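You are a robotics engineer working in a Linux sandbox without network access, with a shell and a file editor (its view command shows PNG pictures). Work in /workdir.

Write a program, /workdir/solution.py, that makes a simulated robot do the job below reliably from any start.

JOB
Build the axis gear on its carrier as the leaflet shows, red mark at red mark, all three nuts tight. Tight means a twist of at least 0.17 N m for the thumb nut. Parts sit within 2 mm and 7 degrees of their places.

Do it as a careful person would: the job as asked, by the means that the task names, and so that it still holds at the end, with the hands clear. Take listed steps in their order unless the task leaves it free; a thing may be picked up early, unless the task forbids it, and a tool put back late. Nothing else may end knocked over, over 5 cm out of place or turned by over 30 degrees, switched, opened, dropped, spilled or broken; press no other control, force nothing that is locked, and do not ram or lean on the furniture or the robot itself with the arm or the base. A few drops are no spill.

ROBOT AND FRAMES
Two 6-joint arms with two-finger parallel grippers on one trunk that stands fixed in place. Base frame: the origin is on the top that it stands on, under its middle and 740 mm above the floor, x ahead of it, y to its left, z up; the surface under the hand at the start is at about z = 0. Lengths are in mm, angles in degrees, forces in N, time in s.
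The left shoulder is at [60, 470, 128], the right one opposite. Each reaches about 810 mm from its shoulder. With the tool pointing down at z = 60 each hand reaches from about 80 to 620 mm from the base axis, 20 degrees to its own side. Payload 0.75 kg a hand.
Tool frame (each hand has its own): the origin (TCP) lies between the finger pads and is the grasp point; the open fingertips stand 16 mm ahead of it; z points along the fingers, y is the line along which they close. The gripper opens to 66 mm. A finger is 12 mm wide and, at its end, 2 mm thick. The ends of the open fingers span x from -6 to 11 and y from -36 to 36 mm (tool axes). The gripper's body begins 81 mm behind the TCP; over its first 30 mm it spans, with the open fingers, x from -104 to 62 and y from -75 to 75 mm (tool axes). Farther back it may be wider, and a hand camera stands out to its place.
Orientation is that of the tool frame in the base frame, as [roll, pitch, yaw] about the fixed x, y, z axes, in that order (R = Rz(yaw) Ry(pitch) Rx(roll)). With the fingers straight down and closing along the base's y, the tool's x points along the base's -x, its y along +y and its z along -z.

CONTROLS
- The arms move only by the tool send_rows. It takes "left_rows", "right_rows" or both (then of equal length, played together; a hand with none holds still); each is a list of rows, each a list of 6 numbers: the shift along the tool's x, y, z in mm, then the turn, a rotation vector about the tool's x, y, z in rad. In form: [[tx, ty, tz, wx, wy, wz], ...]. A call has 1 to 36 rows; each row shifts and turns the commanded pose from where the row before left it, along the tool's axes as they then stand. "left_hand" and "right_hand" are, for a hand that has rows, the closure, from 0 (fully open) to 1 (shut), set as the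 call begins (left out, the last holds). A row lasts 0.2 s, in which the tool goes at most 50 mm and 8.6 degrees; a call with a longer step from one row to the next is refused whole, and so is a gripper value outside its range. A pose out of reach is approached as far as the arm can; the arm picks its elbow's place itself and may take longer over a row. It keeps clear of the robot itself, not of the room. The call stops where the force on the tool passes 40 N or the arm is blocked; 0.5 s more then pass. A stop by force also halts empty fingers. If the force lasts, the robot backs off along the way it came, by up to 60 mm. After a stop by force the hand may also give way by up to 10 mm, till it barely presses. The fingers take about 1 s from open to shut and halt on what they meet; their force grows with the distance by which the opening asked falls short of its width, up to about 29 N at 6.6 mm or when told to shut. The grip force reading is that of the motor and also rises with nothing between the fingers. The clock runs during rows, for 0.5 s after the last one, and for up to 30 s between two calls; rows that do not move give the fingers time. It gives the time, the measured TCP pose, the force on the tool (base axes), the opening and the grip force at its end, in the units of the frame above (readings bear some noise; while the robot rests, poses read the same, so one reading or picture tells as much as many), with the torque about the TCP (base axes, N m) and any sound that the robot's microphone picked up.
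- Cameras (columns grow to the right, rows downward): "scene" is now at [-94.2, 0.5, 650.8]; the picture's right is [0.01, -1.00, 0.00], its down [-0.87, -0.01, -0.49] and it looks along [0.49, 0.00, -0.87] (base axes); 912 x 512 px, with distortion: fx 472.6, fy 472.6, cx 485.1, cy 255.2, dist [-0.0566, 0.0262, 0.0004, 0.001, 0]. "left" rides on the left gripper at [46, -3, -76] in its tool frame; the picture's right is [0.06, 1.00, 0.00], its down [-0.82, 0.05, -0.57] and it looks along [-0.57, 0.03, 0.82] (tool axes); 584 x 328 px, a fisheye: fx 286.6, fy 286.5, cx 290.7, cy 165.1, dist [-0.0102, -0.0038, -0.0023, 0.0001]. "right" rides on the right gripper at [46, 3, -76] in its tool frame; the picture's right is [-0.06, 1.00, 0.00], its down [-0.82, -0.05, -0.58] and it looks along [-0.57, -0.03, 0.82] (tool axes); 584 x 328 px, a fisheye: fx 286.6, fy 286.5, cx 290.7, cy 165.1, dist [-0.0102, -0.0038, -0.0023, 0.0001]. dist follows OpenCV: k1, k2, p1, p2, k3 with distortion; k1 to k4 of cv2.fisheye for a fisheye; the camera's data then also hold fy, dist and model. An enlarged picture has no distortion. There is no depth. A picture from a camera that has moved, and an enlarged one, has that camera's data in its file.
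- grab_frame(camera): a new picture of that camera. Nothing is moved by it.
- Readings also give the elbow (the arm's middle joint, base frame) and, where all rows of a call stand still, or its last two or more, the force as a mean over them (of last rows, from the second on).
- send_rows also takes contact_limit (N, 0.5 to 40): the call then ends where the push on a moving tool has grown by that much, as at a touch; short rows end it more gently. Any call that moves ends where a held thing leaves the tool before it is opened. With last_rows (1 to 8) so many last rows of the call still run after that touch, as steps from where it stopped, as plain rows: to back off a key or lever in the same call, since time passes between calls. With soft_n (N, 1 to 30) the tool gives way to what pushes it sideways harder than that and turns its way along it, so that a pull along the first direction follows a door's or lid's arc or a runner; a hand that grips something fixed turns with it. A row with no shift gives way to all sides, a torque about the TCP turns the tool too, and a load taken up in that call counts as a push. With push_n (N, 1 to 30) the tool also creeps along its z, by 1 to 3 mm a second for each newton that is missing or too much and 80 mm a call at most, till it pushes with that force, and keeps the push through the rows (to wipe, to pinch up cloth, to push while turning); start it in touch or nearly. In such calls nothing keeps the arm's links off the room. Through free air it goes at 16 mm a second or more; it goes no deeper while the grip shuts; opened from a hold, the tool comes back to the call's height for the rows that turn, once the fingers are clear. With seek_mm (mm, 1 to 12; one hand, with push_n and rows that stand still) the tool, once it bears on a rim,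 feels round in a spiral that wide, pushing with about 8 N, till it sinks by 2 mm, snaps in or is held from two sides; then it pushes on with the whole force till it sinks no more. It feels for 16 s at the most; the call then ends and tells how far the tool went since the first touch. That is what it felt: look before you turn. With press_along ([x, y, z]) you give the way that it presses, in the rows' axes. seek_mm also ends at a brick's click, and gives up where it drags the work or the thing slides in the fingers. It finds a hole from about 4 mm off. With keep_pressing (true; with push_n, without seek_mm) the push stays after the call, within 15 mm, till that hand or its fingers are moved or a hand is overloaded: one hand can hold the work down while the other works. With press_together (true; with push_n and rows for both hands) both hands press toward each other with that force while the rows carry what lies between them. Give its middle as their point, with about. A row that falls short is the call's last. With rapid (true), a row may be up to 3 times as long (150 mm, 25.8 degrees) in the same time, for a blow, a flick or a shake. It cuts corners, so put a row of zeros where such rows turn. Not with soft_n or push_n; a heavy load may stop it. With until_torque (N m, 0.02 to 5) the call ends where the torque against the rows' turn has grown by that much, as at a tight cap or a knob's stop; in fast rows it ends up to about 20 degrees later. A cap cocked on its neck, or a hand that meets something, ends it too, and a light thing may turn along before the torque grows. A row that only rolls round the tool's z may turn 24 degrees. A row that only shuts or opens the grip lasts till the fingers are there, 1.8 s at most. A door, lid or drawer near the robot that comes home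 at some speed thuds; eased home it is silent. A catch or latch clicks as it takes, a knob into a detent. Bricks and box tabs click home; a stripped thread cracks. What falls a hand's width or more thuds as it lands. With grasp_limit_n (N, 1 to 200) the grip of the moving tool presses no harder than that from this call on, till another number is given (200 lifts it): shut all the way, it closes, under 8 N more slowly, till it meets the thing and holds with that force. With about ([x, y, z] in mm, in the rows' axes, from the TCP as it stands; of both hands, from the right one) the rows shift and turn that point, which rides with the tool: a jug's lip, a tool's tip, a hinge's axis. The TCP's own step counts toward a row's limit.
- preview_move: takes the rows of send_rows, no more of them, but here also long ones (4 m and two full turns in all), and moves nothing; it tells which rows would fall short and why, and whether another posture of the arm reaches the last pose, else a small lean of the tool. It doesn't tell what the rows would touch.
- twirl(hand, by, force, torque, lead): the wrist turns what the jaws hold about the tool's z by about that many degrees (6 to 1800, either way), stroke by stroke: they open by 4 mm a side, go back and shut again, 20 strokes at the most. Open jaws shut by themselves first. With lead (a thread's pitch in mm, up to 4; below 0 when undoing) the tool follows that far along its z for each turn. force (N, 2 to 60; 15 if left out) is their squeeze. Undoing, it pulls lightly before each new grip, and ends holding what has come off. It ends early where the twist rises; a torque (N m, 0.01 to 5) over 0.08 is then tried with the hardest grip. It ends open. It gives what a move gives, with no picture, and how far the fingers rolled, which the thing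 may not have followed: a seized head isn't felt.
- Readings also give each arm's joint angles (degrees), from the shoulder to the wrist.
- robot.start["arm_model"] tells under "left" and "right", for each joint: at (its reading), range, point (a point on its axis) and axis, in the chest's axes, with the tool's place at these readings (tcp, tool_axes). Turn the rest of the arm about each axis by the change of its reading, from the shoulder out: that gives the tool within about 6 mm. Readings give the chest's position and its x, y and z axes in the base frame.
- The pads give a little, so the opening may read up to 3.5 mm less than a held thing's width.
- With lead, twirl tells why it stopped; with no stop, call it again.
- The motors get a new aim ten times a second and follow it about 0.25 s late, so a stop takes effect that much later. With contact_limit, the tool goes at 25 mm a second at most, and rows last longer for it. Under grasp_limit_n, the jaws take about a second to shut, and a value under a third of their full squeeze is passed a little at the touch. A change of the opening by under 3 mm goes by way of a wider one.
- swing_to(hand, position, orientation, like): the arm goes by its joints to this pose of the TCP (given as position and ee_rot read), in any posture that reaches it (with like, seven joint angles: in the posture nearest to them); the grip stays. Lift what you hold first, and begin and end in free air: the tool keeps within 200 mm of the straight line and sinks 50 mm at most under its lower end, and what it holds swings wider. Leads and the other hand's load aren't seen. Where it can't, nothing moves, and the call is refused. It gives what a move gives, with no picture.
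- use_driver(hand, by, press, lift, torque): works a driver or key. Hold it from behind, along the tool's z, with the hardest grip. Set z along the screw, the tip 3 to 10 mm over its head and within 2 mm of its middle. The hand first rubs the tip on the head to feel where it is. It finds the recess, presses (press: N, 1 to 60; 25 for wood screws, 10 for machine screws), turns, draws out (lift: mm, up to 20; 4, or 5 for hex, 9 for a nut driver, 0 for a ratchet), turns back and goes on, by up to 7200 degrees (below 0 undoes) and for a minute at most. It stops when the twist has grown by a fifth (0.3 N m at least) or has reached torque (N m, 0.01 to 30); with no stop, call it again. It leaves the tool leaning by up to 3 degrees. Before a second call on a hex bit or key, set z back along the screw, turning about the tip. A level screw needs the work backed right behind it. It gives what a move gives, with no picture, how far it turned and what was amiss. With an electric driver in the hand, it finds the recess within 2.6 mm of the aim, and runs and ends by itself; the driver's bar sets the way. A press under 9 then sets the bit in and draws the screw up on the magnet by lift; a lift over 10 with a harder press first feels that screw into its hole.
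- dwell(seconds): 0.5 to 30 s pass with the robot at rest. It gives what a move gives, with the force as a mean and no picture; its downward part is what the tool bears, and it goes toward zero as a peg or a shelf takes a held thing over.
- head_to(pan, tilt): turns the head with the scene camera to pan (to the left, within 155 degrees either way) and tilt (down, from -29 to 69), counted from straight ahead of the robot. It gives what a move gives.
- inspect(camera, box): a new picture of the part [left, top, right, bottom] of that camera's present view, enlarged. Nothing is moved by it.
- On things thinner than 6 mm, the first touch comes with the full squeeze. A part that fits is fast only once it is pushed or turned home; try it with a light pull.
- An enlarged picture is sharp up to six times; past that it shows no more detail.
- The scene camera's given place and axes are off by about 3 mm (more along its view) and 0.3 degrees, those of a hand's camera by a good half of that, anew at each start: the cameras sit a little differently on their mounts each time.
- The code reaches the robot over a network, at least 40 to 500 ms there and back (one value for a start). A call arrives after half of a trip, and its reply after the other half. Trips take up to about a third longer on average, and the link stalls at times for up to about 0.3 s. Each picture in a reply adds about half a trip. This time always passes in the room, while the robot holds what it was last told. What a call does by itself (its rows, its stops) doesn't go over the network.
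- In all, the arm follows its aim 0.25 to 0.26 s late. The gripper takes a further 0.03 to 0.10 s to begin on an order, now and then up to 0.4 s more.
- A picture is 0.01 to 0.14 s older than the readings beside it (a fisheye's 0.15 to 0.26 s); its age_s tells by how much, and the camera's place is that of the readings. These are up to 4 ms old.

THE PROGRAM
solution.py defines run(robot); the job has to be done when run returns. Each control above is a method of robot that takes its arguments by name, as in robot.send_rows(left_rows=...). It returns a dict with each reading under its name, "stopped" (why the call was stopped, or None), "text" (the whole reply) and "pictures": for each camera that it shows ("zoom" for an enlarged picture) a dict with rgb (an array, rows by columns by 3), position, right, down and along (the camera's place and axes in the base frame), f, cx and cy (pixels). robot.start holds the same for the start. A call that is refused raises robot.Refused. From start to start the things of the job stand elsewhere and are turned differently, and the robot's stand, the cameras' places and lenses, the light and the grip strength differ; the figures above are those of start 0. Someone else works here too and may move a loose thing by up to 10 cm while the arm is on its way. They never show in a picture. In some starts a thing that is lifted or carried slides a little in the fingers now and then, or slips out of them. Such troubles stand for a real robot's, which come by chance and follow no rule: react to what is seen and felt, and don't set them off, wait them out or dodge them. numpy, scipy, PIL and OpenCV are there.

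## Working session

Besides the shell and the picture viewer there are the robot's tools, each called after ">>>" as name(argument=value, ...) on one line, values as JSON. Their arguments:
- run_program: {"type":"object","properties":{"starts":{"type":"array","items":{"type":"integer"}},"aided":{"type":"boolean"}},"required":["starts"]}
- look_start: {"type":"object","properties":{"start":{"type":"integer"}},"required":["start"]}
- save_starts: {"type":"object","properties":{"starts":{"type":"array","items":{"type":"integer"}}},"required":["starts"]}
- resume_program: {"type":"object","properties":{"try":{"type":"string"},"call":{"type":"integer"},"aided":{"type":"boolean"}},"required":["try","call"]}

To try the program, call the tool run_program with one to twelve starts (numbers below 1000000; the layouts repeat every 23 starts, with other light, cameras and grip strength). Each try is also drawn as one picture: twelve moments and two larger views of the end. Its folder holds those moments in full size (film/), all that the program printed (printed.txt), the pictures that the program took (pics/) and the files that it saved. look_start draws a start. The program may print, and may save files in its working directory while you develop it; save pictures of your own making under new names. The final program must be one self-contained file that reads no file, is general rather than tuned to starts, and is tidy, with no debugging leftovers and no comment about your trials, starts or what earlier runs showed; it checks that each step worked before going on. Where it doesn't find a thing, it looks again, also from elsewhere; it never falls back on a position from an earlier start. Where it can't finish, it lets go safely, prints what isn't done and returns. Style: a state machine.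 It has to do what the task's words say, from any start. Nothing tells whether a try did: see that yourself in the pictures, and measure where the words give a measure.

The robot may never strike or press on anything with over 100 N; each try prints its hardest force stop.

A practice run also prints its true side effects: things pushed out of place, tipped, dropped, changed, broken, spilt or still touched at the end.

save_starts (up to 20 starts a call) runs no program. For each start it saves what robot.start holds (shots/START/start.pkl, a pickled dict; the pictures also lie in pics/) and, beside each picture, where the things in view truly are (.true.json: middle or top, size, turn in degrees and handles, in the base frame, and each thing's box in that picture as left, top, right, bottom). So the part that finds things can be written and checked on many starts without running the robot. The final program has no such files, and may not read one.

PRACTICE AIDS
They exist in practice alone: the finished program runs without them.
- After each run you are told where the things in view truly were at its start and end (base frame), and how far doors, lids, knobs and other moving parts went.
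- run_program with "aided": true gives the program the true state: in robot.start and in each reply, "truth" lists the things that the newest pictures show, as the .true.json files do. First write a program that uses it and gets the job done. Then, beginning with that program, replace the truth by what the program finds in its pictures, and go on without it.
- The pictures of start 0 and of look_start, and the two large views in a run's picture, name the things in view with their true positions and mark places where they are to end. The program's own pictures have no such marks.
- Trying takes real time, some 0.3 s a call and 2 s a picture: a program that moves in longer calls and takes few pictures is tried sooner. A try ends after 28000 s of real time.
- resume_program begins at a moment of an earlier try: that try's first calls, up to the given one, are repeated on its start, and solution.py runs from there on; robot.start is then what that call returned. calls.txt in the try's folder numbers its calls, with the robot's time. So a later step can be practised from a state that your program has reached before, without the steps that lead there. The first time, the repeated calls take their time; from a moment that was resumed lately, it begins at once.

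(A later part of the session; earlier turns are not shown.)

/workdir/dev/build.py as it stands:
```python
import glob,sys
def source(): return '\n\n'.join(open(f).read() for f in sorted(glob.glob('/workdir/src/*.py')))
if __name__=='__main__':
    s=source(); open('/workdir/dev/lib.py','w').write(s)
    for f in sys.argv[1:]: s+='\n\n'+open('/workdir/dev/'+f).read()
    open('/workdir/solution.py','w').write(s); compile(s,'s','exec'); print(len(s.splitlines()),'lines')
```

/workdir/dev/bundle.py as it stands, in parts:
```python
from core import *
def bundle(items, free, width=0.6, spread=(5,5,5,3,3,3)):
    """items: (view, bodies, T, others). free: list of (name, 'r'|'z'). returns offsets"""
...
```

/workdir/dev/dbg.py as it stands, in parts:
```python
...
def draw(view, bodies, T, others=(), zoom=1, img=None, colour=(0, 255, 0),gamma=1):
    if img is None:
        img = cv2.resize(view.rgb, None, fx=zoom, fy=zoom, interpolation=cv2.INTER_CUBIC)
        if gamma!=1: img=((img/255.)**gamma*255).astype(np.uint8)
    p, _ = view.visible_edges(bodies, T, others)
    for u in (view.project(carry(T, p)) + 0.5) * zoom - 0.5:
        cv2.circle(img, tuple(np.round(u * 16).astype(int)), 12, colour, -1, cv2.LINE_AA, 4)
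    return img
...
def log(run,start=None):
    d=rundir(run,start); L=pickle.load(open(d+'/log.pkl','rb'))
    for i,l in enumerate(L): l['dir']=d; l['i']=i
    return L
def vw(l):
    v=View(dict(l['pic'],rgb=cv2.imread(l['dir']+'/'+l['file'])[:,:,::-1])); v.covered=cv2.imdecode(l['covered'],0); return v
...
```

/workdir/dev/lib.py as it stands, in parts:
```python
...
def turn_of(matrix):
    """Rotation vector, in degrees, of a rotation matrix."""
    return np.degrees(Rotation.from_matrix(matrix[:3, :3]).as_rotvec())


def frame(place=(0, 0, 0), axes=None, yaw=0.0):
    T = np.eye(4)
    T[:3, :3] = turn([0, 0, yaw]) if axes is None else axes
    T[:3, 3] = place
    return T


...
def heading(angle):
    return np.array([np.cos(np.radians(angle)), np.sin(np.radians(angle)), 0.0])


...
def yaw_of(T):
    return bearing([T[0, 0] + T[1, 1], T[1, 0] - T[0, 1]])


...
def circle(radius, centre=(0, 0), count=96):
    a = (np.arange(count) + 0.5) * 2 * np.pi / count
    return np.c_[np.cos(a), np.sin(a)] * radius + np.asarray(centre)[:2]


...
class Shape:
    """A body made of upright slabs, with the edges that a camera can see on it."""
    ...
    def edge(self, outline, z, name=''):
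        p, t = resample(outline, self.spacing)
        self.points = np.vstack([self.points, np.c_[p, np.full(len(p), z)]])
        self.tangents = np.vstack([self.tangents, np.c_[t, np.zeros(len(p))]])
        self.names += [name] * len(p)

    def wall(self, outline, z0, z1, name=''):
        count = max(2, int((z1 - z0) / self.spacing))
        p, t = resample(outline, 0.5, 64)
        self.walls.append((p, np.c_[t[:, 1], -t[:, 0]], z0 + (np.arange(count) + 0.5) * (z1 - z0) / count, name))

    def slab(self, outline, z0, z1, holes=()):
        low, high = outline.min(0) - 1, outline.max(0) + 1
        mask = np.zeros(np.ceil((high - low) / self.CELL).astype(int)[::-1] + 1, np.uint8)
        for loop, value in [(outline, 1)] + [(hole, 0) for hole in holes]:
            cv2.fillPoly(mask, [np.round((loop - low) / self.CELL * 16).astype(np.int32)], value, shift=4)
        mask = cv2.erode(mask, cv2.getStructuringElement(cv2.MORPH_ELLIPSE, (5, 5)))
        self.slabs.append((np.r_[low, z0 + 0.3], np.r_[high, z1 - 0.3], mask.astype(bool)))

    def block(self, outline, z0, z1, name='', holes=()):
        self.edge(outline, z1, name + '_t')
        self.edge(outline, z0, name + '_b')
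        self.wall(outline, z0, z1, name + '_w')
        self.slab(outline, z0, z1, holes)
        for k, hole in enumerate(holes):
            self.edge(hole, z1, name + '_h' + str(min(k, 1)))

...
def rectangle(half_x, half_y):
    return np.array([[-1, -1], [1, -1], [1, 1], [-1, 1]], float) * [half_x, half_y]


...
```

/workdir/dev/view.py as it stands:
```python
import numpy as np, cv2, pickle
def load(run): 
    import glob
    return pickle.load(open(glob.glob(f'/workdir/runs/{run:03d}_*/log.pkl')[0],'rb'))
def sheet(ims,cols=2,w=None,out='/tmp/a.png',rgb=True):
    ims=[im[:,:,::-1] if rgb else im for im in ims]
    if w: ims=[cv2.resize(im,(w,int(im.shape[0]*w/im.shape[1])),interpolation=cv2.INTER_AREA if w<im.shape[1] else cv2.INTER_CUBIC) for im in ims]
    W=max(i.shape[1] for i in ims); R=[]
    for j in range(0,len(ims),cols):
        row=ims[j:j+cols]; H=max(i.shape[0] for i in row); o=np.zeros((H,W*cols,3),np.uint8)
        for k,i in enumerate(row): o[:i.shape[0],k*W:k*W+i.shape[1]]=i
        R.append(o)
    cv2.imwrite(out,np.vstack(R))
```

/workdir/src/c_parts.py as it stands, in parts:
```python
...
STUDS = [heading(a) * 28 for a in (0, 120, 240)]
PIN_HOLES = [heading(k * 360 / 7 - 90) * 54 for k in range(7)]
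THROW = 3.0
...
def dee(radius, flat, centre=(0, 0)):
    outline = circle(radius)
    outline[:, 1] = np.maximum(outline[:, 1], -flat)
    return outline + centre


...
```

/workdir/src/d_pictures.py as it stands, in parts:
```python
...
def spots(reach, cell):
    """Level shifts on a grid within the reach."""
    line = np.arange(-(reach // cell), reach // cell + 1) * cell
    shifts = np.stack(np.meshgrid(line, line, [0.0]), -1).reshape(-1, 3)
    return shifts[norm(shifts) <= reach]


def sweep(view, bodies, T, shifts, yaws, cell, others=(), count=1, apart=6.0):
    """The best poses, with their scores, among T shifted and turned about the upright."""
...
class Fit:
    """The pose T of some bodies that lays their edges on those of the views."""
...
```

View /tmp/a.png

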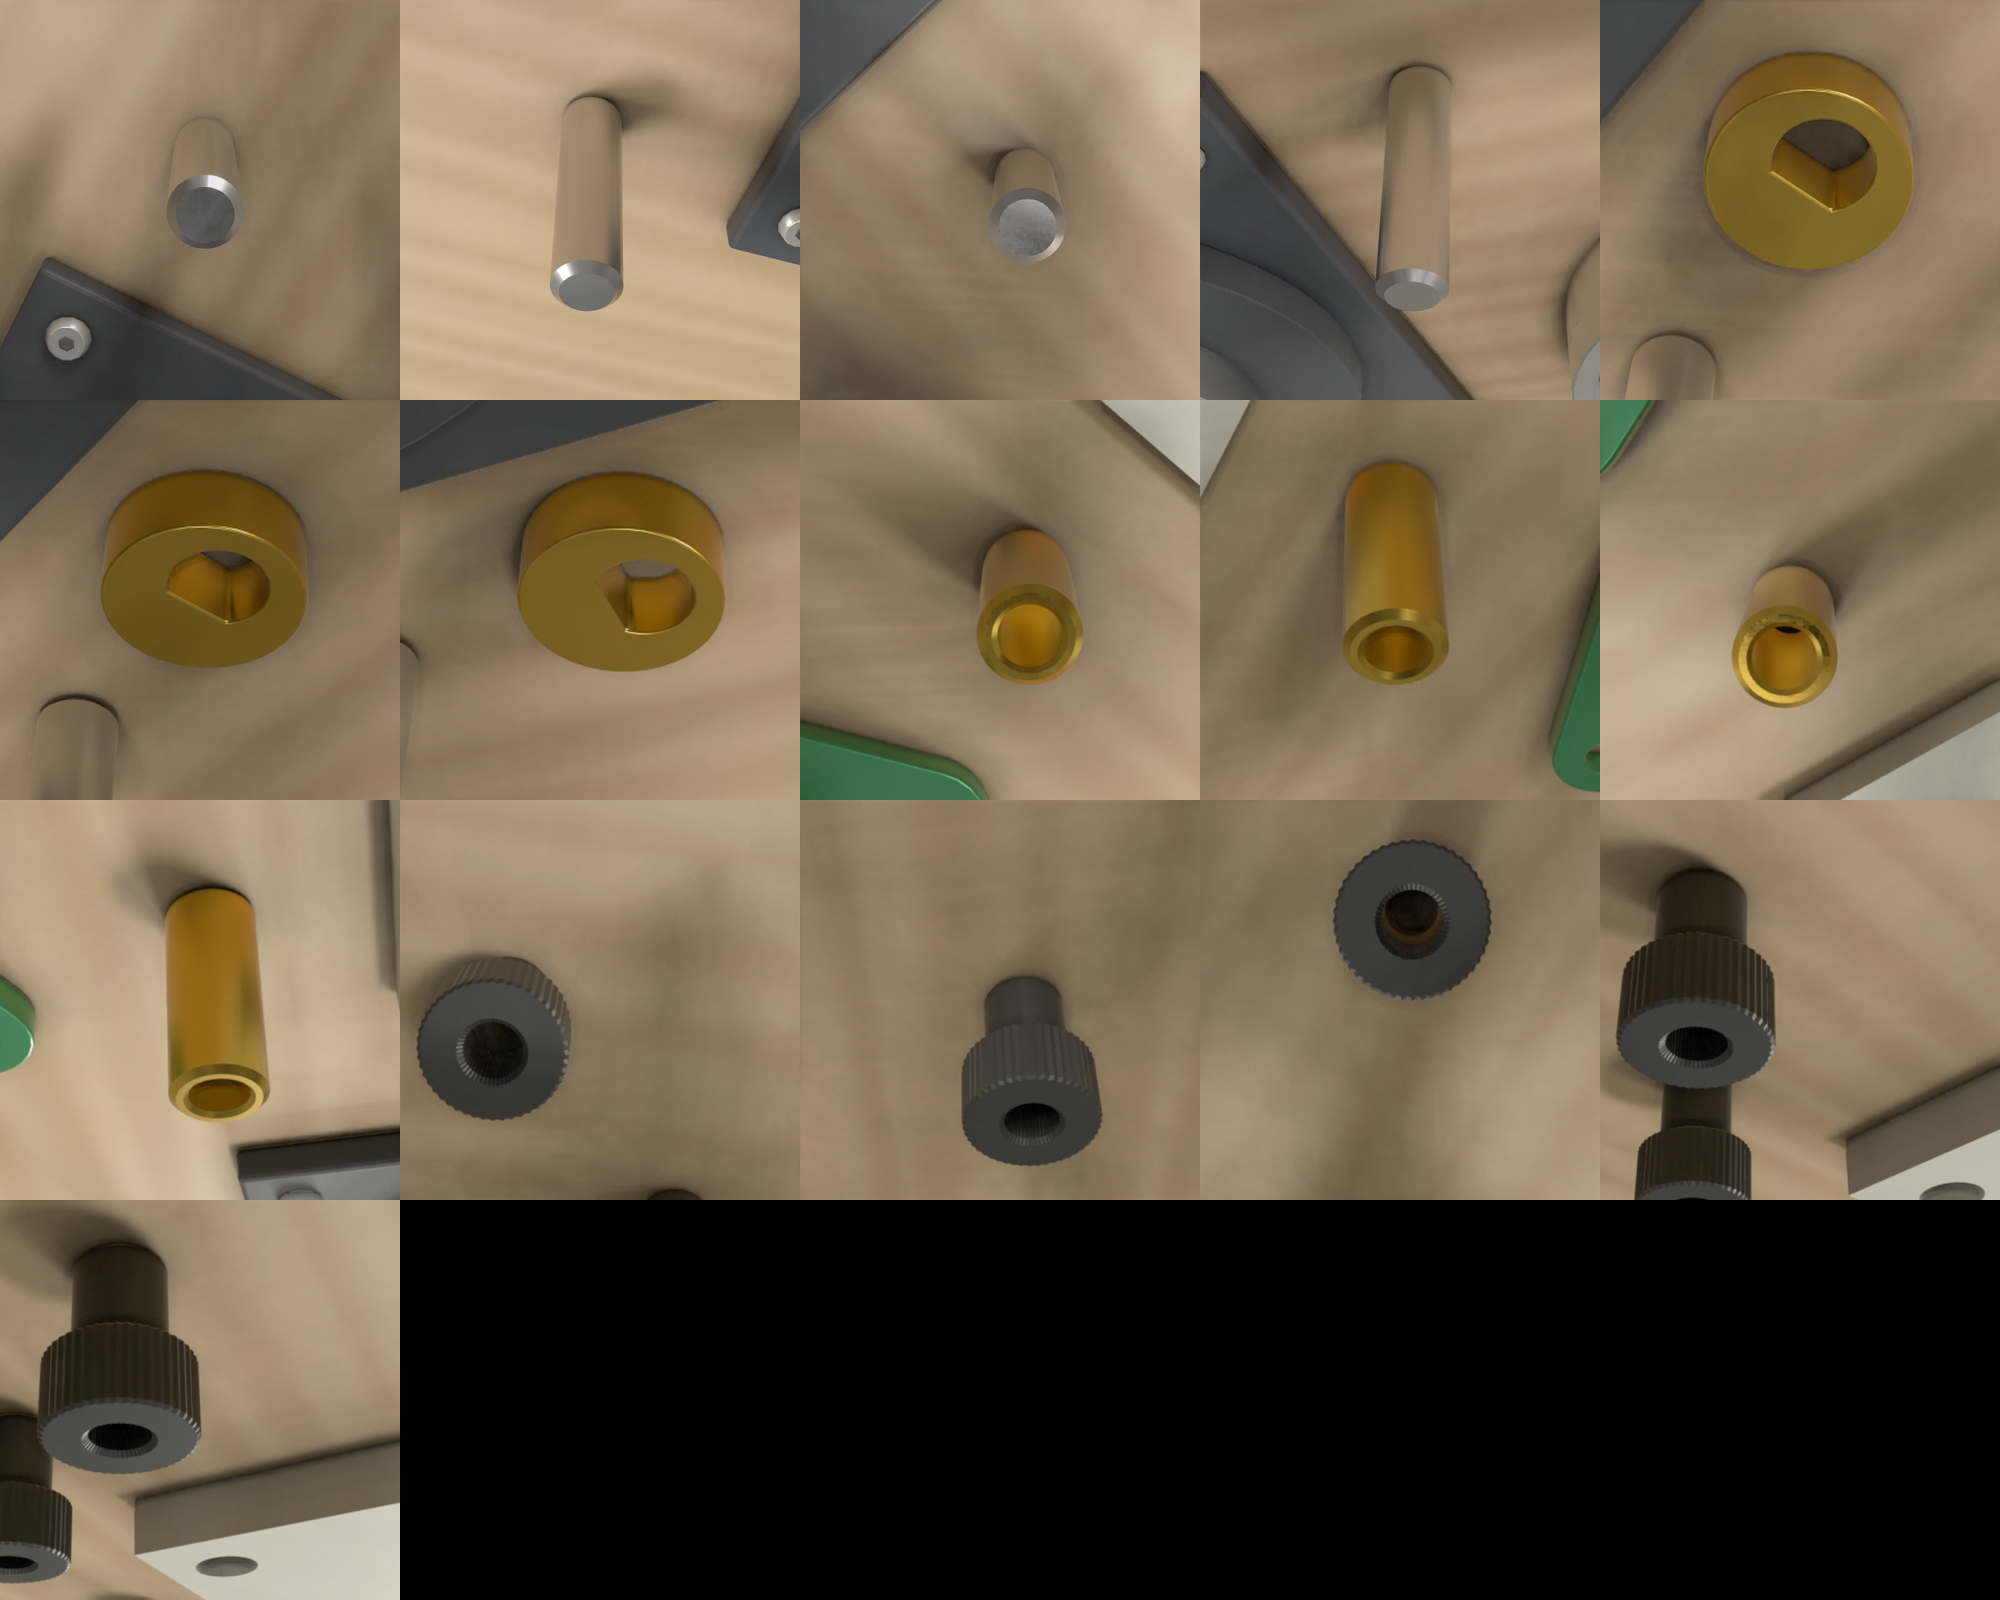

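```bash
cd /workdir/dev; sed -i 's/^from core import \*/from lib import */' bundle.py; cat >> ../src/c_parts.py <<'E'


def ring_shape():
    s = Shape(2.5)
    holes = [circle(6.3, place) for place in PIN_HOLES]
    s.block(circle(68), 0, 25, 'o', [circle(63)])
    s.edge(circle(63), 16, 'foot')
    s.edge(circle(41.4), 16, 'bore_t')
    s.edge(circle(41.4), 0, 'bore_b')
    s.slab(circle(64), 0, 16, [circle(41.4)] + holes)
    s.spacing = 1.5
    for hole in holes:
        s.edge(hole, 16, 'hole')
    return s


def cam_shape(side):
    s = Shape(1.0)
    hole = dee(6.3, 4.3, (0, -side * THROW))
    s.block(circle(13), 0, 10, 'o', [hole])
    s.edge(hole, 0, 'hole_b')
    return s


def disc_shape(side):
    t = np.linspace(0, 2 * np.pi, 360, endpoint=False)
    track = 54 * np.exp(1j * t) + side * THROW * np.exp(7j * t)
    normal = 54 * np.exp(1j * t) + 7 * side * THROW * np.exp(7j * t)
    outline = track - 8.5 * normal / np.abs(normal)
    s = Shape(2.0)
    holes = [circle(13.3)] + [circle(10.5, heading(a) * 28) for a in range(0, 360, 60)]
    s.block(np.c_[outline.real, outline.imag], 0, 10, 'o', holes)
    return s


def sleeve_shape():
    s = Shape(0.8)
    s.edge(circle(6), 34, 'top')
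    s.edge(circle(7), 33, 'shoulder')
    s.edge(circle(5), 34, 'mouth')
    s.edge(circle(4.3), 33.3, 'bore')
    s.edge(circle(7), 1, 'foot')
    s.wall(circle(7), 1, 33, 'wall')
    s.slab(circle(7), 1, 33)
    return s


def pin_shape():
    s = Shape(0.8)
    s.edge(circle(4.5), 48, 'top')
    s.edge(circle(6), 46.5, 'shoulder')
    s.edge(circle(6), 1.5, 'foot')
    s.wall(circle(6), 1.5, 46.5, 'wall')
    s.slab(circle(6), 1.5, 46.5)
    return s


def cover_shape():
    s = Shape(1.5)
    corners = np.vstack([circle(9, stud) for stud in STUDS]).astype(np.float32)
    s.block(cv2.convexHull(corners)[:, 0].astype(float), 0, 6, 'o', [circle(4.5, stud) for stud in STUDS])
    s.edge(circle(10), 21, 'top')
    s.edge(circle(11), 20, 'shoulder')
    s.edge(circle(7.3), 21, 'mouth')
    s.edge(circle(6.3), 20, 'bore')
    s.edge(circle(11), 6, 'foot')
    s.wall(circle(11), 6, 20, 'wall')
    s.slab(circle(11), 6, 20.3)
    return s


def nut_shape():
    s = Shape(1.0)
    s.block(circle(10), 16, 30, 'head', [circle(4.8)])
    s.edge(circle(7), 0.5, 'foot')
    s.wall(circle(7), 0.5, 16, 'neck')
    s.slab(circle(7), 0, 17)
    return s
E
python build.py; cat > t7.py <<'E'
from dbg import *; from bundle import bundle; import sys
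L=log(11); I=np.eye(4)
def fit(tag,shape,yaws,free,reach=8,sp=(3,3,.4,.2,.2,5)):
    B=[(shape,I)]; items=[]; ims=[]
    for l in [l for l in L if l['tag']==tag]:
        v=vw(l); s,T=sweep(v,B,frame(l['X']*[1,1,0]),spots(reach,.7),yaws,.7)[0]
        f=Fit([v],B,T,np.array(sp)/[1,1,3,3,3,1] ,widths=(1,.5,.25)); print(tag,round(s,2),round(f.share,2),f.T[:3,3],turn_of(f.T))
        items.append((v,B,f.T,())); ims.append(draw(v,B,f.T,gamma=.7))
    bundle(items,[tuple(x.split(':')) for x in free.split()],.5,sp); return ims
J=dict(
pin=lambda:fit('pin',pin_shape(),[0],'top:r shoulder:z foot:z wall+shoulder+foot:r',sp=(3,3,.4,.2,.2,.01)),
sleeve=lambda:fit('sleeve',sleeve_shape(),[0],'top:r shoulder:z foot:z mouth:r bore:r bore:z wall+shoulder+foot:r',sp=(3,3,.4,.2,.2,.01)),
nut=lambda:fit('nut',nut_shape(),[0],'head_t+head_b+head_w:r head_t+head_h0:z head_b:z head_h0:r foot+neck:r',22,sp=(3,3,.4,.2,.2,.01)),
gold=lambda:fit('gold',cam_shape(-1),range(0,360,8),'o_t+o_b+o_w:r o_h0+hole_b:r o_h0+hole_b:y'),
black=lambda:fit('black',cam_shape(1),range(0,360,8),'o_t+o_b+o_w:r o_h0+hole_b:r o_h0+hole_b:y'),
blue=lambda:fit('blue',disc_shape(1),range(0,60,3),'o_t+o_b+o_w:r o_h0:r o_h1:r o_h1:R'),
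red=lambda:fit('red',disc_shape(-1),range(0,60,3),'o_t+o_b+o_w:r o_h0:r o_h1:r o_h1:R'),
ring=lambda:fit('ring',ring_shape(),range(-25,26,2),'o_t+o_b+o_w:r o_h0+foot:r foot+bore_t+hole:z bore_t+bore_b:r hole:r hole:R'),
cover=lambda:fit('cover',cover_shape(),range(0,120,4),'o_t+o_b+o_w:r o_t+o_h0+o_h1+foot:z o_h0+o_h1:r o_h0+o_h1:R top:r shoulder+foot+wall:r mouth:r bore:r shoulder:z'))
ims=[]
for k in sys.argv[1:] or J: ims+=J[k]()[:2]
sheet(ims,min(4,len(ims)),w=500)
E
python t7.py
```

```text
673 lines
pin 0.48 0.69 [240.59  91.12  -0.03] [ 0.   -0.02  0.  ]
pin 0.66 0.66 [241.63  90.74  -0.09] [0.01 0.02 0.  ]
pin 0.46 0.69 [240.18  90.12  -0.03] [ 0.01 -0.01  0.  ]
pin 0.63 0.63 [239.95  90.55  -0.09] [-0.02 -0.01 -0.  ]
('top', 'r') -0.05 +- 0.04; ('shoulder', 'z') 0.04 +- 0.11; ('foot', 'z') 0.29 +- 0.26; ('wall+shoulder+foot', 'r') -0.06 +- 0.02; 
{'shoulder': 0.81, 'top': 0.83, 'foot': 0.68, 'wall': 0.79}
sleeve 0.66 0.72 [ 375.19 -177.87   -0.04] [ 0.03  0.01 -0.  ]
sleeve 0.68 0.61 [ 374.21 -176.38   -0.09] [-0.01  0.   -0.  ]
sleeve 0.68 0.74 [ 374.53 -177.37   -0.05] [0.01 0.01 0.  ]
sleeve 0.81 0.71 [ 375.68 -179.91   -0.11] [ 0.01 -0.01  0.  ]
('top', 'r') -0.02 +- 0.04; ('shoulder', 'z') -0.03 +- 0.08; ('foot', 'z') 0.16 +- 0.19; ('mouth', 'r') -0.06 +- 0.04; ('bore', 'r') -0.03 +- 0.05; ('bore', 'z') 0.01 +- 0.1; ('wall+shoulder+foot', 'r') -0.07 +- 0.02; 
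{'shoulder': 0.86, 'mouth': 0.84, 'top': 0.78, 'wall': 0.78, 'foot': 0.77, 'bore': 0.8}
nut 0.54 0.34 [ 309.08 -447.21    0.02] [-0. -0. -0.]
nut 0.55 0.32 [ 308.91 -443.13    0.  ] [-0. -0. -0.]
nut 0.44 0.31 [ 309.06 -446.69    0.01] [-0. -0. -0.]
nut 0.53 0.37 [ 307.17 -450.7     0.01] [ 0.   -0.01 -0.  ]
nut 0.53 0.45 [ 306.78 -453.86   -0.02] [-0.  0. -0.]
('head_t+head_b+head_w', 'r') 0.09 +- 0.04; ('head_t+head_h0', 'z') 0.01 +- 0.17; ('head_b', 'z') 0.19 +- 0.27; ('head_h0', 'r') 0.03 +- 0.05; ('foot+neck', 'r') -0.16 +- 0.07; 
{'head_w': 0.4, 'foot': 0.23, 'head_h0': 0.67, 'head_t': 0.61, 'head_b': 0.32, 'neck': 0.45}
gold 0.77 0.52 [405.81  -0.49  -0.02] [-0.    0.    1.33]
gold 0.77 0.49 [405.61  -0.7   -0.04] [-0.    0.   -3.47]
gold 0.78 0.52 [405.07  -0.96  -0.03] [-0.    0.    2.73]
('o_t+o_b+o_w', 'r') -0.17 +- 0.04; ('o_h0+hole_b', 'r') 0.11 +- 0.05; ('o_h0+hole_b', 'y') -0.03 +- 0.07; 
{'o_t': 0.57, 'o_b': 0.84, 'o_h0': 0.69, 'o_w': 0.62, 'hole_b': 0.73}
black 0.84 0.6 [467.72 217.79  -0.03] [ -0.     0.   171.01]
black 0.73 0.45 [468.95 218.07  -0.03] [  0.     0.   168.55]
black 0.75 0.59 [468.45 216.98  -0.03] [  0.    -0.01 168.69]
black 0.75 0.54 [468.06 216.84  -0.08] [  0.     0.   171.21]
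('o_t+o_b+o_w', 'r') -0.16 +- 0.04; ('o_h0+hole_b', 'r') 0.07 +- 0.04; ('o_h0+hole_b', 'y') 0.01 +- 0.06; 
{'o_t': 0.58, 'o_b': 0.81, 'o_h0': 0.79, 'o_w': 0.73, 'hole_b': 0.78}
blue 0.8 0.46 [118.95 260.34  -0.19] [ 0.02 -0.   44.33]
blue 0.74 0.37 [120.16 260.25  -0.23] [-0.01 -0.04 44.3 ]
blue 0.85 0.49 [118.56 259.88  -0.13] [-0.    0.01 44.25]
blue 0.7 0.43 [117.78 259.95  -0.34] [ 0.07  0.04 44.2 ]
('o_t+o_b+o_w', 'r') -0.18 +- 0.07; ('o_h0', 'r') 0.08 +- 0.04; ('o_h1', 'r') -0.01 +- 0.02; ('o_h1', 'R') -0.06 +- 0.05; 
{'o_t': 0.42, 'o_b': 0.45, 'o_h1': 0.8, 'o_h0': 0.85, 'o_w': 0.46}
red 0.74 0.5 [449.24 347.42  -0.19] [ 0.02  0.01 41.38]
red 0.69 0.43 [449.92 347.65  -0.33] [ 0.04 -0.04 41.49]
red 0.8 0.52 [449.38 346.79  -0.2 ] [-0.02  0.   41.44]
red 0.76 0.67 [449.64 346.93  -0.17] [-0.03  0.02 41.46]
('o_t+o_b+o_w', 'r') -0.01 +- 0.07; ('o_h0', 'r') -0.02 +- 0.04; ('o_h1', 'r') -0.16 +- 0.02; ('o_h1', 'R') 0.02 +- 0.05; 
{'o_t': 0.77, 'o_b': 0.8, 'o_h1': 0.68, 'o_h0': 0.91, 'o_w': 0.76}
ring 0.45 0.19 [346.9 161.2  -0.1] [0.01 0.01 9.91]
ring 0.36 0.16 [347.6  162.11  -0.1 ] [  0.03  -0.02 -16.15]
ring 0.5 0.23 [346.6  160.39  -0.05] [-0.   -0.   -1.24]
ring 0.35 0.2 [347.27 161.94  -0.06] [  0.01   0.05 -24.48]
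('o_t+o_b+o_w', 'r') -0.04 +- 0.09; ('o_h0+foot', 'r') -0.08 +- 0.08; ('foot+bore_t+hole', 'z') 0.05 +- 0.07; ('bore_t+bore_b', 'r') -0.05 +- 0.06; ('hole', 'r') -0.01 +- 0.05; ('hole', 'R') 0.02 +- 0.1; 
{'o_t': 0.38, 'foot': 0.31, 'o_h0': 0.31, 'bore_t': 0.19, 'hole': 0.14, 'bore_b': 0.32, 'o_b': 0.38, 'o_w': 0.18}
cover 0.36 0.23 [ 442.38 -180.29    0.02] [-0.   0.  25.3]
cover 0.38 0.18 [ 442.31 -177.56    0.02] [ 0.   -0.   23.82]
cover 0.42 0.27 [ 442.93 -179.43    0.02] [-0.   -0.   24.07]
cover 0.49 0.33 [ 442.65 -181.28   -0.  ] [ 0.   -0.   23.58]
('o_t+o_b+o_w', 'r') 0.11 +- 0.07; ('o_t+o_h0+o_h1+foot', 'z') 0.09 +- 0.11; ('o_h0+o_h1', 'r') 0.01 +- 0.05; ('o_h0+o_h1', 'R') -0.04 +- 0.08; ('top', 'r') 0.16 +- 0.07; ('shoulder+foot+wall', 'r') -0.03 +- 0.04; ('mouth', 'r') -0.05 +- 0.06; ('bore', 'r') 0.12 +- 0.09; ('shoulder', 'z') 0.25 +- 0.12; 
{'o_t': 0.17, 'o_b': 0.47, 'top': 0.31, 'shoulder': 0.44, 'mouth': 0.49, 'wall': 0.49, 'o_h1': 0.43, 'foot': 0.42, 'o_h0': 0.39, 'o_w': 0.31, 'bore': 0.58}
```

View /tmp/a.png

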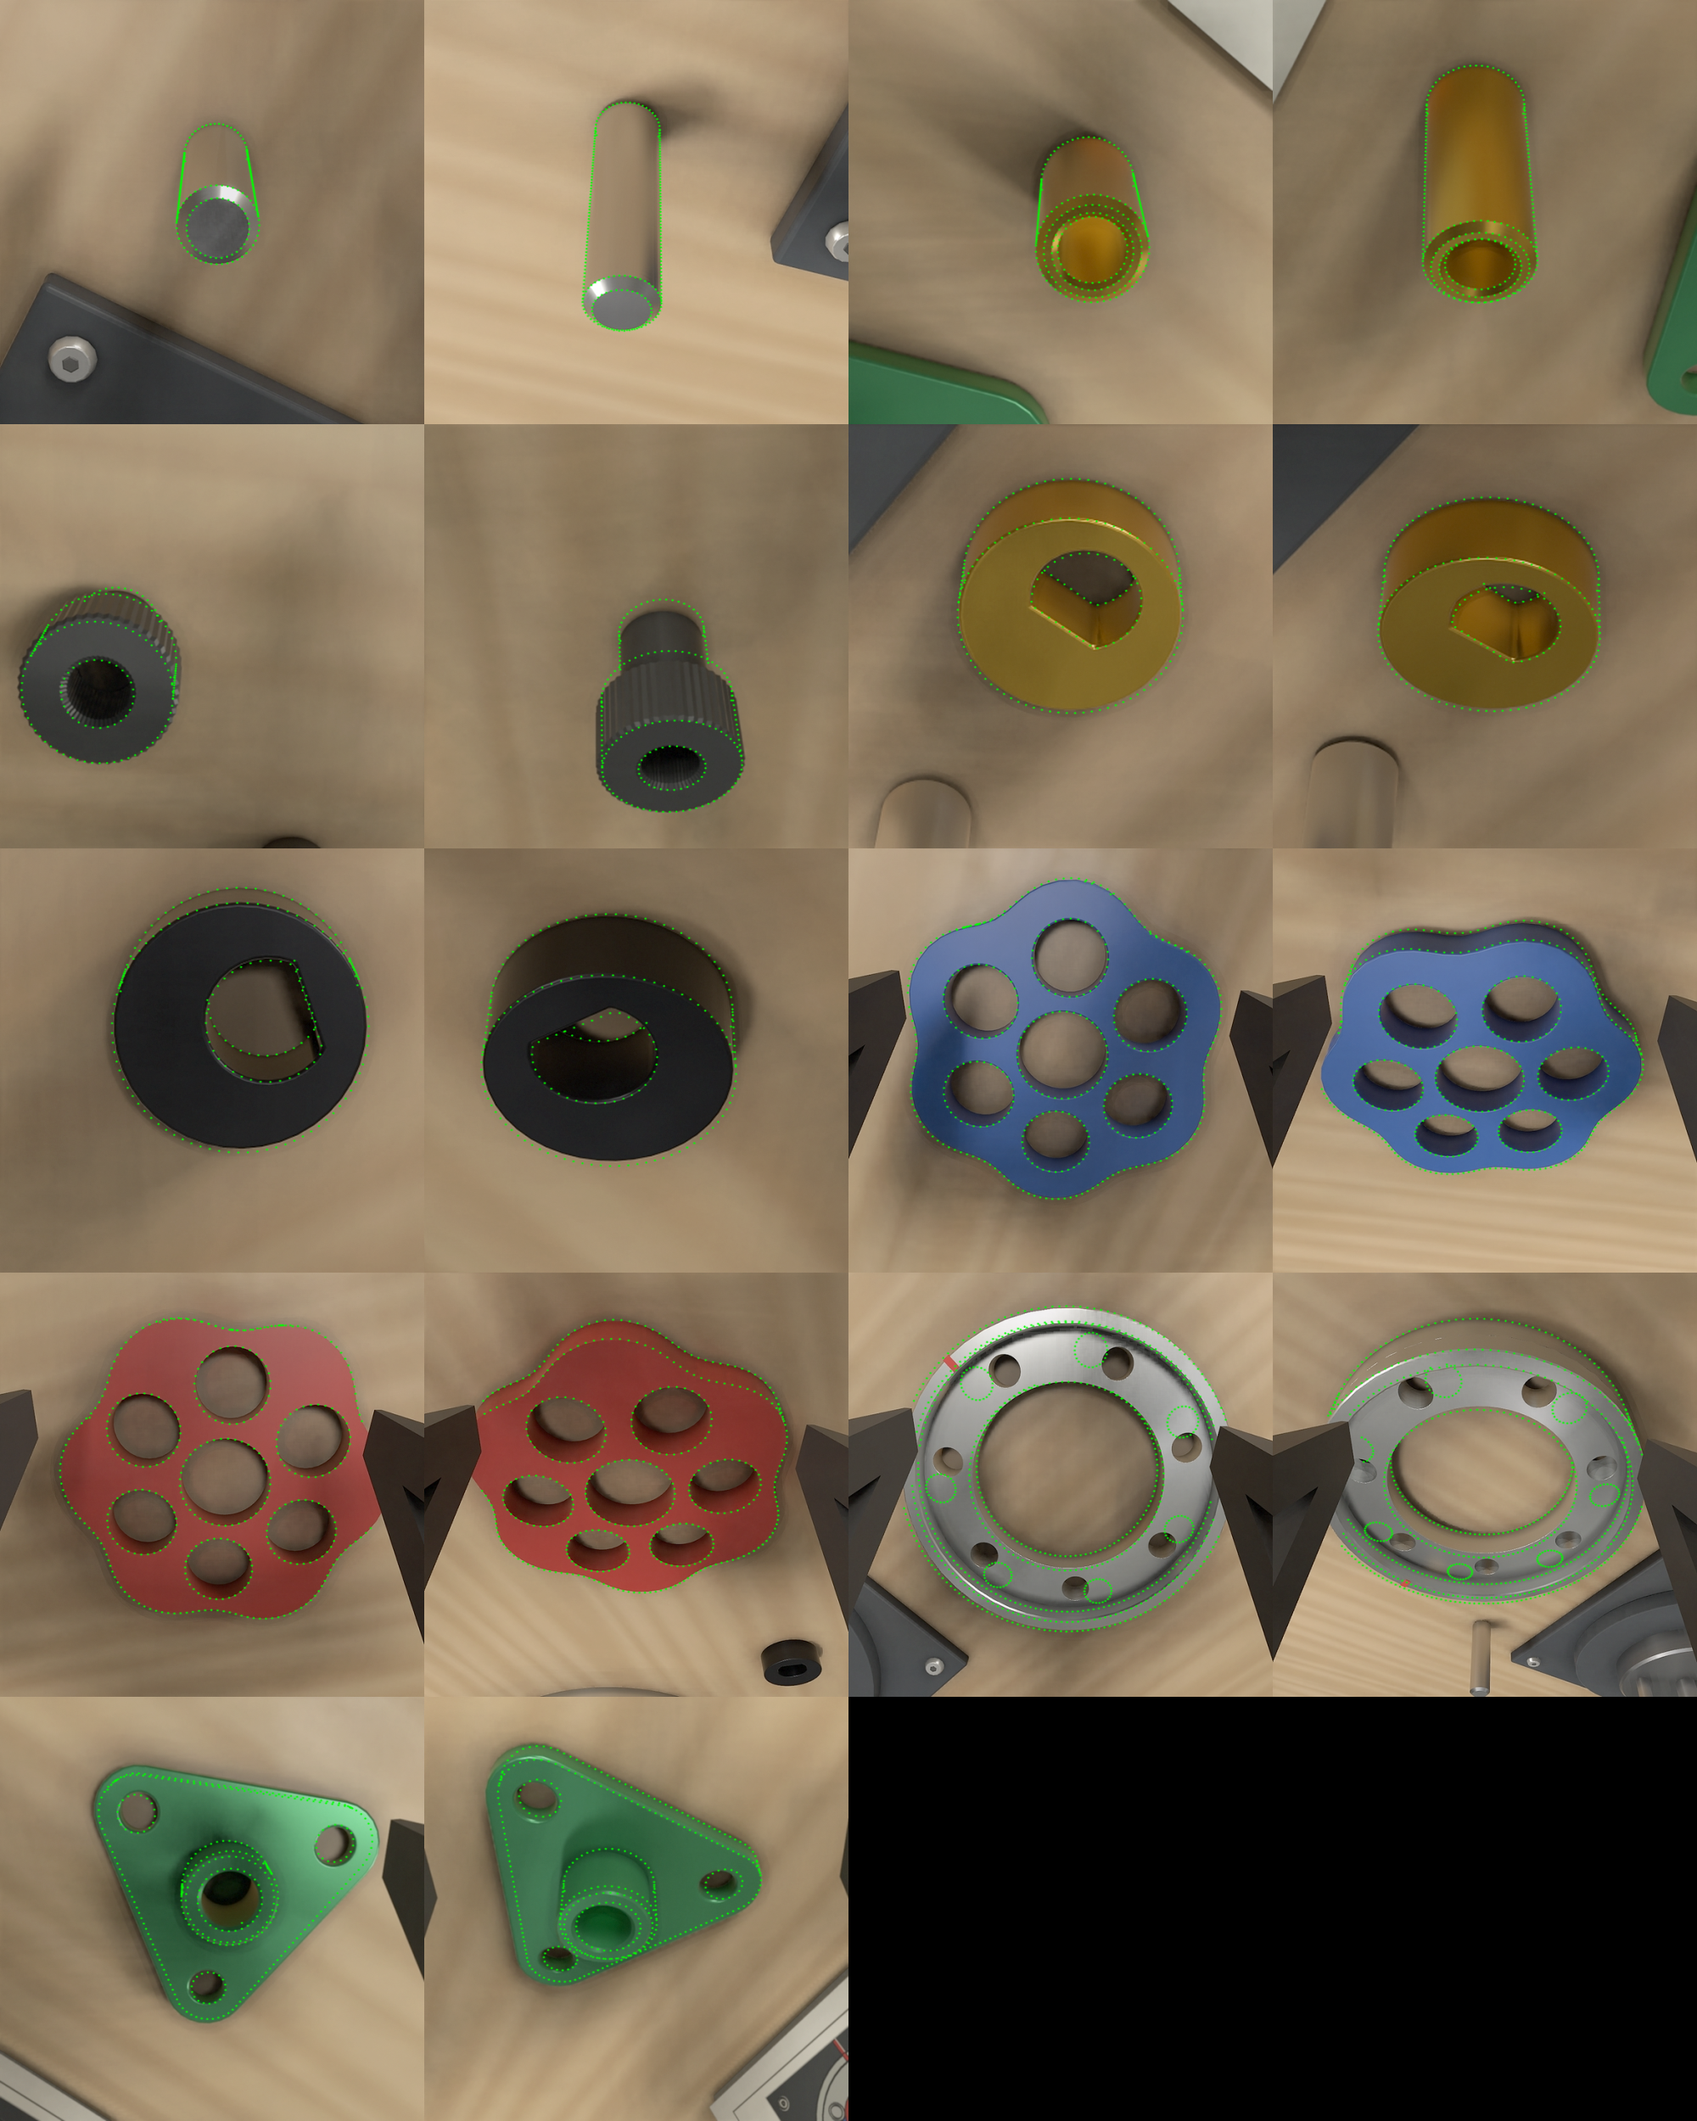

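```bash
cd /workdir/dev; cat > t8.py <<'E'
from dbg import *; import sys
L=log(11); I=np.eye(4)
def ring(d):
    s = Shape(2.5); holes = [circle(d['rh'], heading(k*360/7-90)*d['R']) for k in range(7)]
    s.block(circle(d['ro']), 0, d['h'], 'o', [circle(d['ri'])])
    s.edge(circle(d['rb']), d['zf']); s.edge(circle(d['rb']), 0)
    s.slab(circle(64), 0, d['zf'], [circle(d['rb'])] + holes); s.spacing = 1.5
    for hole in holes: s.edge(hole, d['zf'])
    return s
def nut(d):
    s = Shape(1.0); s.block(circle(d['r']), d['z0'], d['h']-d['c'], 'head'); s.edge(circle(d['m']),d['h']); s.edge(circle(d['b']),d['h']-d['m']+d['b'])
    s.edge(circle(d['n']), d['f']); s.wall(circle(d['n']), 0.5, d['z0']); s.slab(circle(d['n']), 0.5, d['z0']+1); return s
def cover(d):
    s = Shape(1.5); corners = np.vstack([circle(d['rc'], heading(a)*d['Rc']) for a in (0,120,240)]).astype(np.float32)
    s.block(cv2.convexHull(corners)[:, 0].astype(float), 0, d['t'], 'o', [circle(d['rh'], stud) for stud in STUDS])
    s.edge(circle(d['r']-d['c']), d['h']); s.edge(circle(d['r']), d['h']-d['c']); s.edge(circle(d['m']), d['h']); s.edge(circle(d['b']), d['h']-d['m']+d['b'])
    s.wall(circle(d['r']), d['t'], d['h']-1); s.slab(circle(d['r']), d['t'], d['h']-1); return s
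def disc(side):
  def f(d):
    t = np.linspace(0, 2 * np.pi, 360, endpoint=False); R=d['R']
    track = R * np.exp(1j * t) + side * d['e'] * np.exp(7j * t); normal = R * np.exp(1j * t) + 7 * side * d['e'] * np.exp(7j * t)
    o = track - (R+d['e']-d['max']) * normal / np.abs(normal); s = Shape(2.0)
    s.block(np.c_[o.real, o.imag], 0, d['h'], 'o', [circle(d['rc'])] + [circle(d['rh'], heading(a) * d['Rh']) for a in range(0, 360, 60)]); return s
  return f
def cam(side):
  def f(d):
    s = Shape(1.0); hole = dee(d['rh'], d['fl'], (0, -side * d['e'])); s.block(circle(d['r']), 0, d['h'], 'o', [hole]); s.edge(hole, 0); return s
  return f
def base(d):
    s = Shape(3.0); s.block(rectangle(80, 80), 0, d['zp']); s.edge(circle(d['rs']), d['zs']); s.slab(circle(68), 6, d['zs'])
    s.edge(circle(d['rb']), d['zb'] - d['c']); s.edge(circle(d['rb']-d['c']), d['zb']); s.slab(circle(d['rb']), d['zs'], d['zb'] - d['c'])
    for corner in rectangle(68, 68): s.edge(circle(4.15, corner), 9.5)
    s.spacing = 1.0
    for stud in STUDS:
        s.edge(circle(4-d['sc'], stud), d['zt']); s.wall(circle(4, stud), d['zb'], d['zt'] - 14); s.slab(circle(4, stud), d['zb'], d['zt'] - 1)
    s.edge(dee(d['r']-d['hc'], d['fl']-d['hc']), d['zh']); s.edge(dee(d['r'], d['fl']), d['zh']-d['hc']); s.wall(dee(d['r'], d['fl']), d['zb'], d['zh']-1); s.slab(dee(d['r'], d['fl']), d['zb'], d['zh'] - 1); return s
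def tray(d):
    s=Shape(3.0); s.block(rectangle(d['a'],d['b']),0,d['h']); return s
def opt(tag,mk,d,yaws,reach=8,sp=(3,3,.3,.1,.1,5),fixed=()):
    S=[l for l in L if l['tag']==tag]; V=[vw(l) for l in S]; B=[(mk(d),I)]
    T=[sweep(v,B,frame(l['X']*[1,1,0]),spots(reach,.8),yaws,.8)[0][1] for v,l in zip(V,S)]
    def ev(d,w):
        B=[(mk(d),I)]; F=[Fit([v],B,t,sp,widths=w,prior=frame(t[:3,3]*[1,1,0],yaw=yaw_of(t))) for v,t in zip(V,T)]; return np.mean([f.share for f in F]),[f.T for f in F]
    for step,w in ((1,(1.,)),(.5,(.6,)),(.2,(.3,)),(.1,(.2,))):
        best,T=ev(d,(1,)+w); best,T=ev(d,w)
        for rep in range(2):
            for k in d:
                if k in fixed: continue
                for sg in (1,-1):
                    moved=False
                    while True:
                        e=dict(d); e[k]=round(d[k]+sg*step,2); s,t=ev(e,w)
                        if s<=best+1e-3: break
                        best,T,d,moved=s,t,e,True
                    if moved: break
    print(tag,round(best,2),d,[(*t[:3,3].round(1).tolist(),round(yaw_of(t),1)) for t in T],flush=True)
    B=[(mk(d),I)]; sheet([draw(v,B,t,gamma=.7) for v,t in zip(V,T)][:4],4,w=500,out=f'/tmp/o_{tag}.png')
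J=dict(ring=lambda:opt('ring',ring,dict(R=52,rh=6.3,ro=68,h=25,ri=62,rb=41.4,zf=16),range(-6,7,2)),
nut=lambda:opt('nut',nut,dict(r=10.5,z0=14,h=27,c=.4,m=4.9,b=4,n=7,f=.5),[0],22,(3,3,.3,.1,.1,.01)),
cover=lambda:opt('cover',cover,dict(rc=10,Rc=28,t=5,rh=4.5,r=11,c=1,h=21,m=7.3,b=6.4),range(0,120,4)),
blue=lambda:opt('blue',disc(1),dict(R=52,e=3,max=48.5,h=10,rc=13.3,rh=10.5,Rh=28),range(0,60,3)),
red=lambda:opt('red',disc(-1),dict(R=52,e=3,max=48.5,h=10,rc=13.3,rh=10.5,Rh=28),range(0,60,3)),
black=lambda:opt('black',cam(1),dict(r=12.8,h=10,rh=6.4,fl=4.3,e=3),range(0,360,8)),
gold=lambda:opt('gold',cam(-1),dict(r=12.8,h=10,rh=6.4,fl=4.3,e=3),range(0,360,8)),
shaft=lambda:opt('shaft',base,dict(zp=6,rs=68,zs=15,rb=41,zb=31,c=1,sc=1,zt=81,r=6,fl=4,hc=1,zh=77),[0],4,(2,2,1,.3,.3,1),('zp','rs','zs')))
cv2.setNumThreads(1)
for k in sys.argv[1:]: J[k]()
E
export OMP_NUM_THREADS=1 OPENBLAS_NUM_THREADS=1; (python t8.py ring nut cover black > /tmp/o1.txt 2>&1 &  python t8.py blue gold red shaft > /tmp/o2.txt 2>&1; wait); cat /tmp/o1.txt /tmp/o2.txt; python -c "
from dbg import *
sheet([cv2.imread(f'/tmp/o_{t}.png') for t in ('ring','nut','cover','shaft')],1,rgb=False)"
```

```text
ring 0.65 {'R': 51.5, 'rh': 6.3, 'ro': 66.8, 'h': 26.5, 'ri': 61.9, 'rb': 40.9, 'zf': 15.5} [(347.2, 162.1, -0.2, -2.1), (349.1, 162.3, -0.8, -2.1), (347.2, 160.6, -0.1, -2.0), (345.7, 161.1, -0.8, -2.1)]
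nut 0.65 {'r': 10.7, 'z0': 17.8, 'h': 29.1, 'c': 0.5, 'm': 5.0, 'b': 4, 'n': 6.8, 'f': 1.7} [(309.0, -447.2, 0.1, 0.0), (308.7, -444.2, 0.0, 0.0), (308.4, -446.3, 0.1, -0.0), (307.5, -450.2, 0.4, -0.0), (307.8, -452.2, -0.1, -0.0)]
cover 0.54 {'rc': 10.6, 'Rc': 28.5, 't': 4.9, 'rh': 5.1, 'r': 11, 'c': 0.5, 'h': 20.5, 'm': 7.3, 'b': 7.3} [(442.4, -180.2, -0.1, 23.8), (441.7, -179.4, -0.3, 23.9), (441.6, -179.6, -0.3, 23.8), (442.5, -181.5, 0.3, 23.7)]
black 0.75 {'r': 12.8, 'h': 9.5, 'rh': 6.4, 'fl': 4.3, 'e': 3} [(467.6, 217.9, 0.1, 170.4), (468.9, 218.1, -0.1, 171.9), (468.5, 216.8, 0.3, 171.0), (468.0, 216.9, 0.2, 170.0)]
blue 0.7 {'R': 52.9, 'e': 2.9, 'max': 48.2, 'h': 9.7, 'rc': 13.4, 'rh': 10.5, 'Rh': 28} [(119.0, 260.3, -0.2, 44.2), (119.6, 260.1, -0.6, 44.3), (118.6, 259.8, -0.0, 44.3), (118.3, 259.6, -0.5, 44.2)]
gold 0.7 {'r': 12.8, 'h': 9.8, 'rh': 6.4, 'fl': 4.4, 'e': 2.9} [(405.6, -0.3, 0.1, -1.0), (405.4, -0.5, 0.1, -1.4), (404.8, -0.9, 0.1, 0.4)]
red 0.84 {'R': 52.8, 'e': 2.9, 'max': 48.3, 'h': 10.0, 'rc': 13.3, 'rh': 10.3, 'Rh': 28} [(449.2, 347.5, -0.2, 41.5), (449.9, 347.6, -0.5, 41.5), (449.4, 346.8, -0.2, 41.5), (449.6, 346.9, -0.1, 41.4)]
shaft 0.65 {'zp': 6, 'rs': 68, 'zs': 15, 'rb': 41, 'zb': 31.5, 'c': 1.5, 'sc': 1, 'zt': 81.1, 'r': 6, 'fl': 4.1, 'hc': 0.2, 'zh': 77} [(302.2, -26.2, -0.2, 0.2), (302.2, -26.0, -0.7, 0.2), (301.9, -26.3, -0.2, 0.2), (302.0, -26.3, -0.2, 0.1), (302.6, -26.3, 0.2, 0.2), (301.8, -26.5, 0.1, 0.3), (303.0, -27.1, -0.3, 0.2), (301.5, -26.4, 0.6, 0.2), (302.3, -27.6, 0.7, 0.1)]
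```

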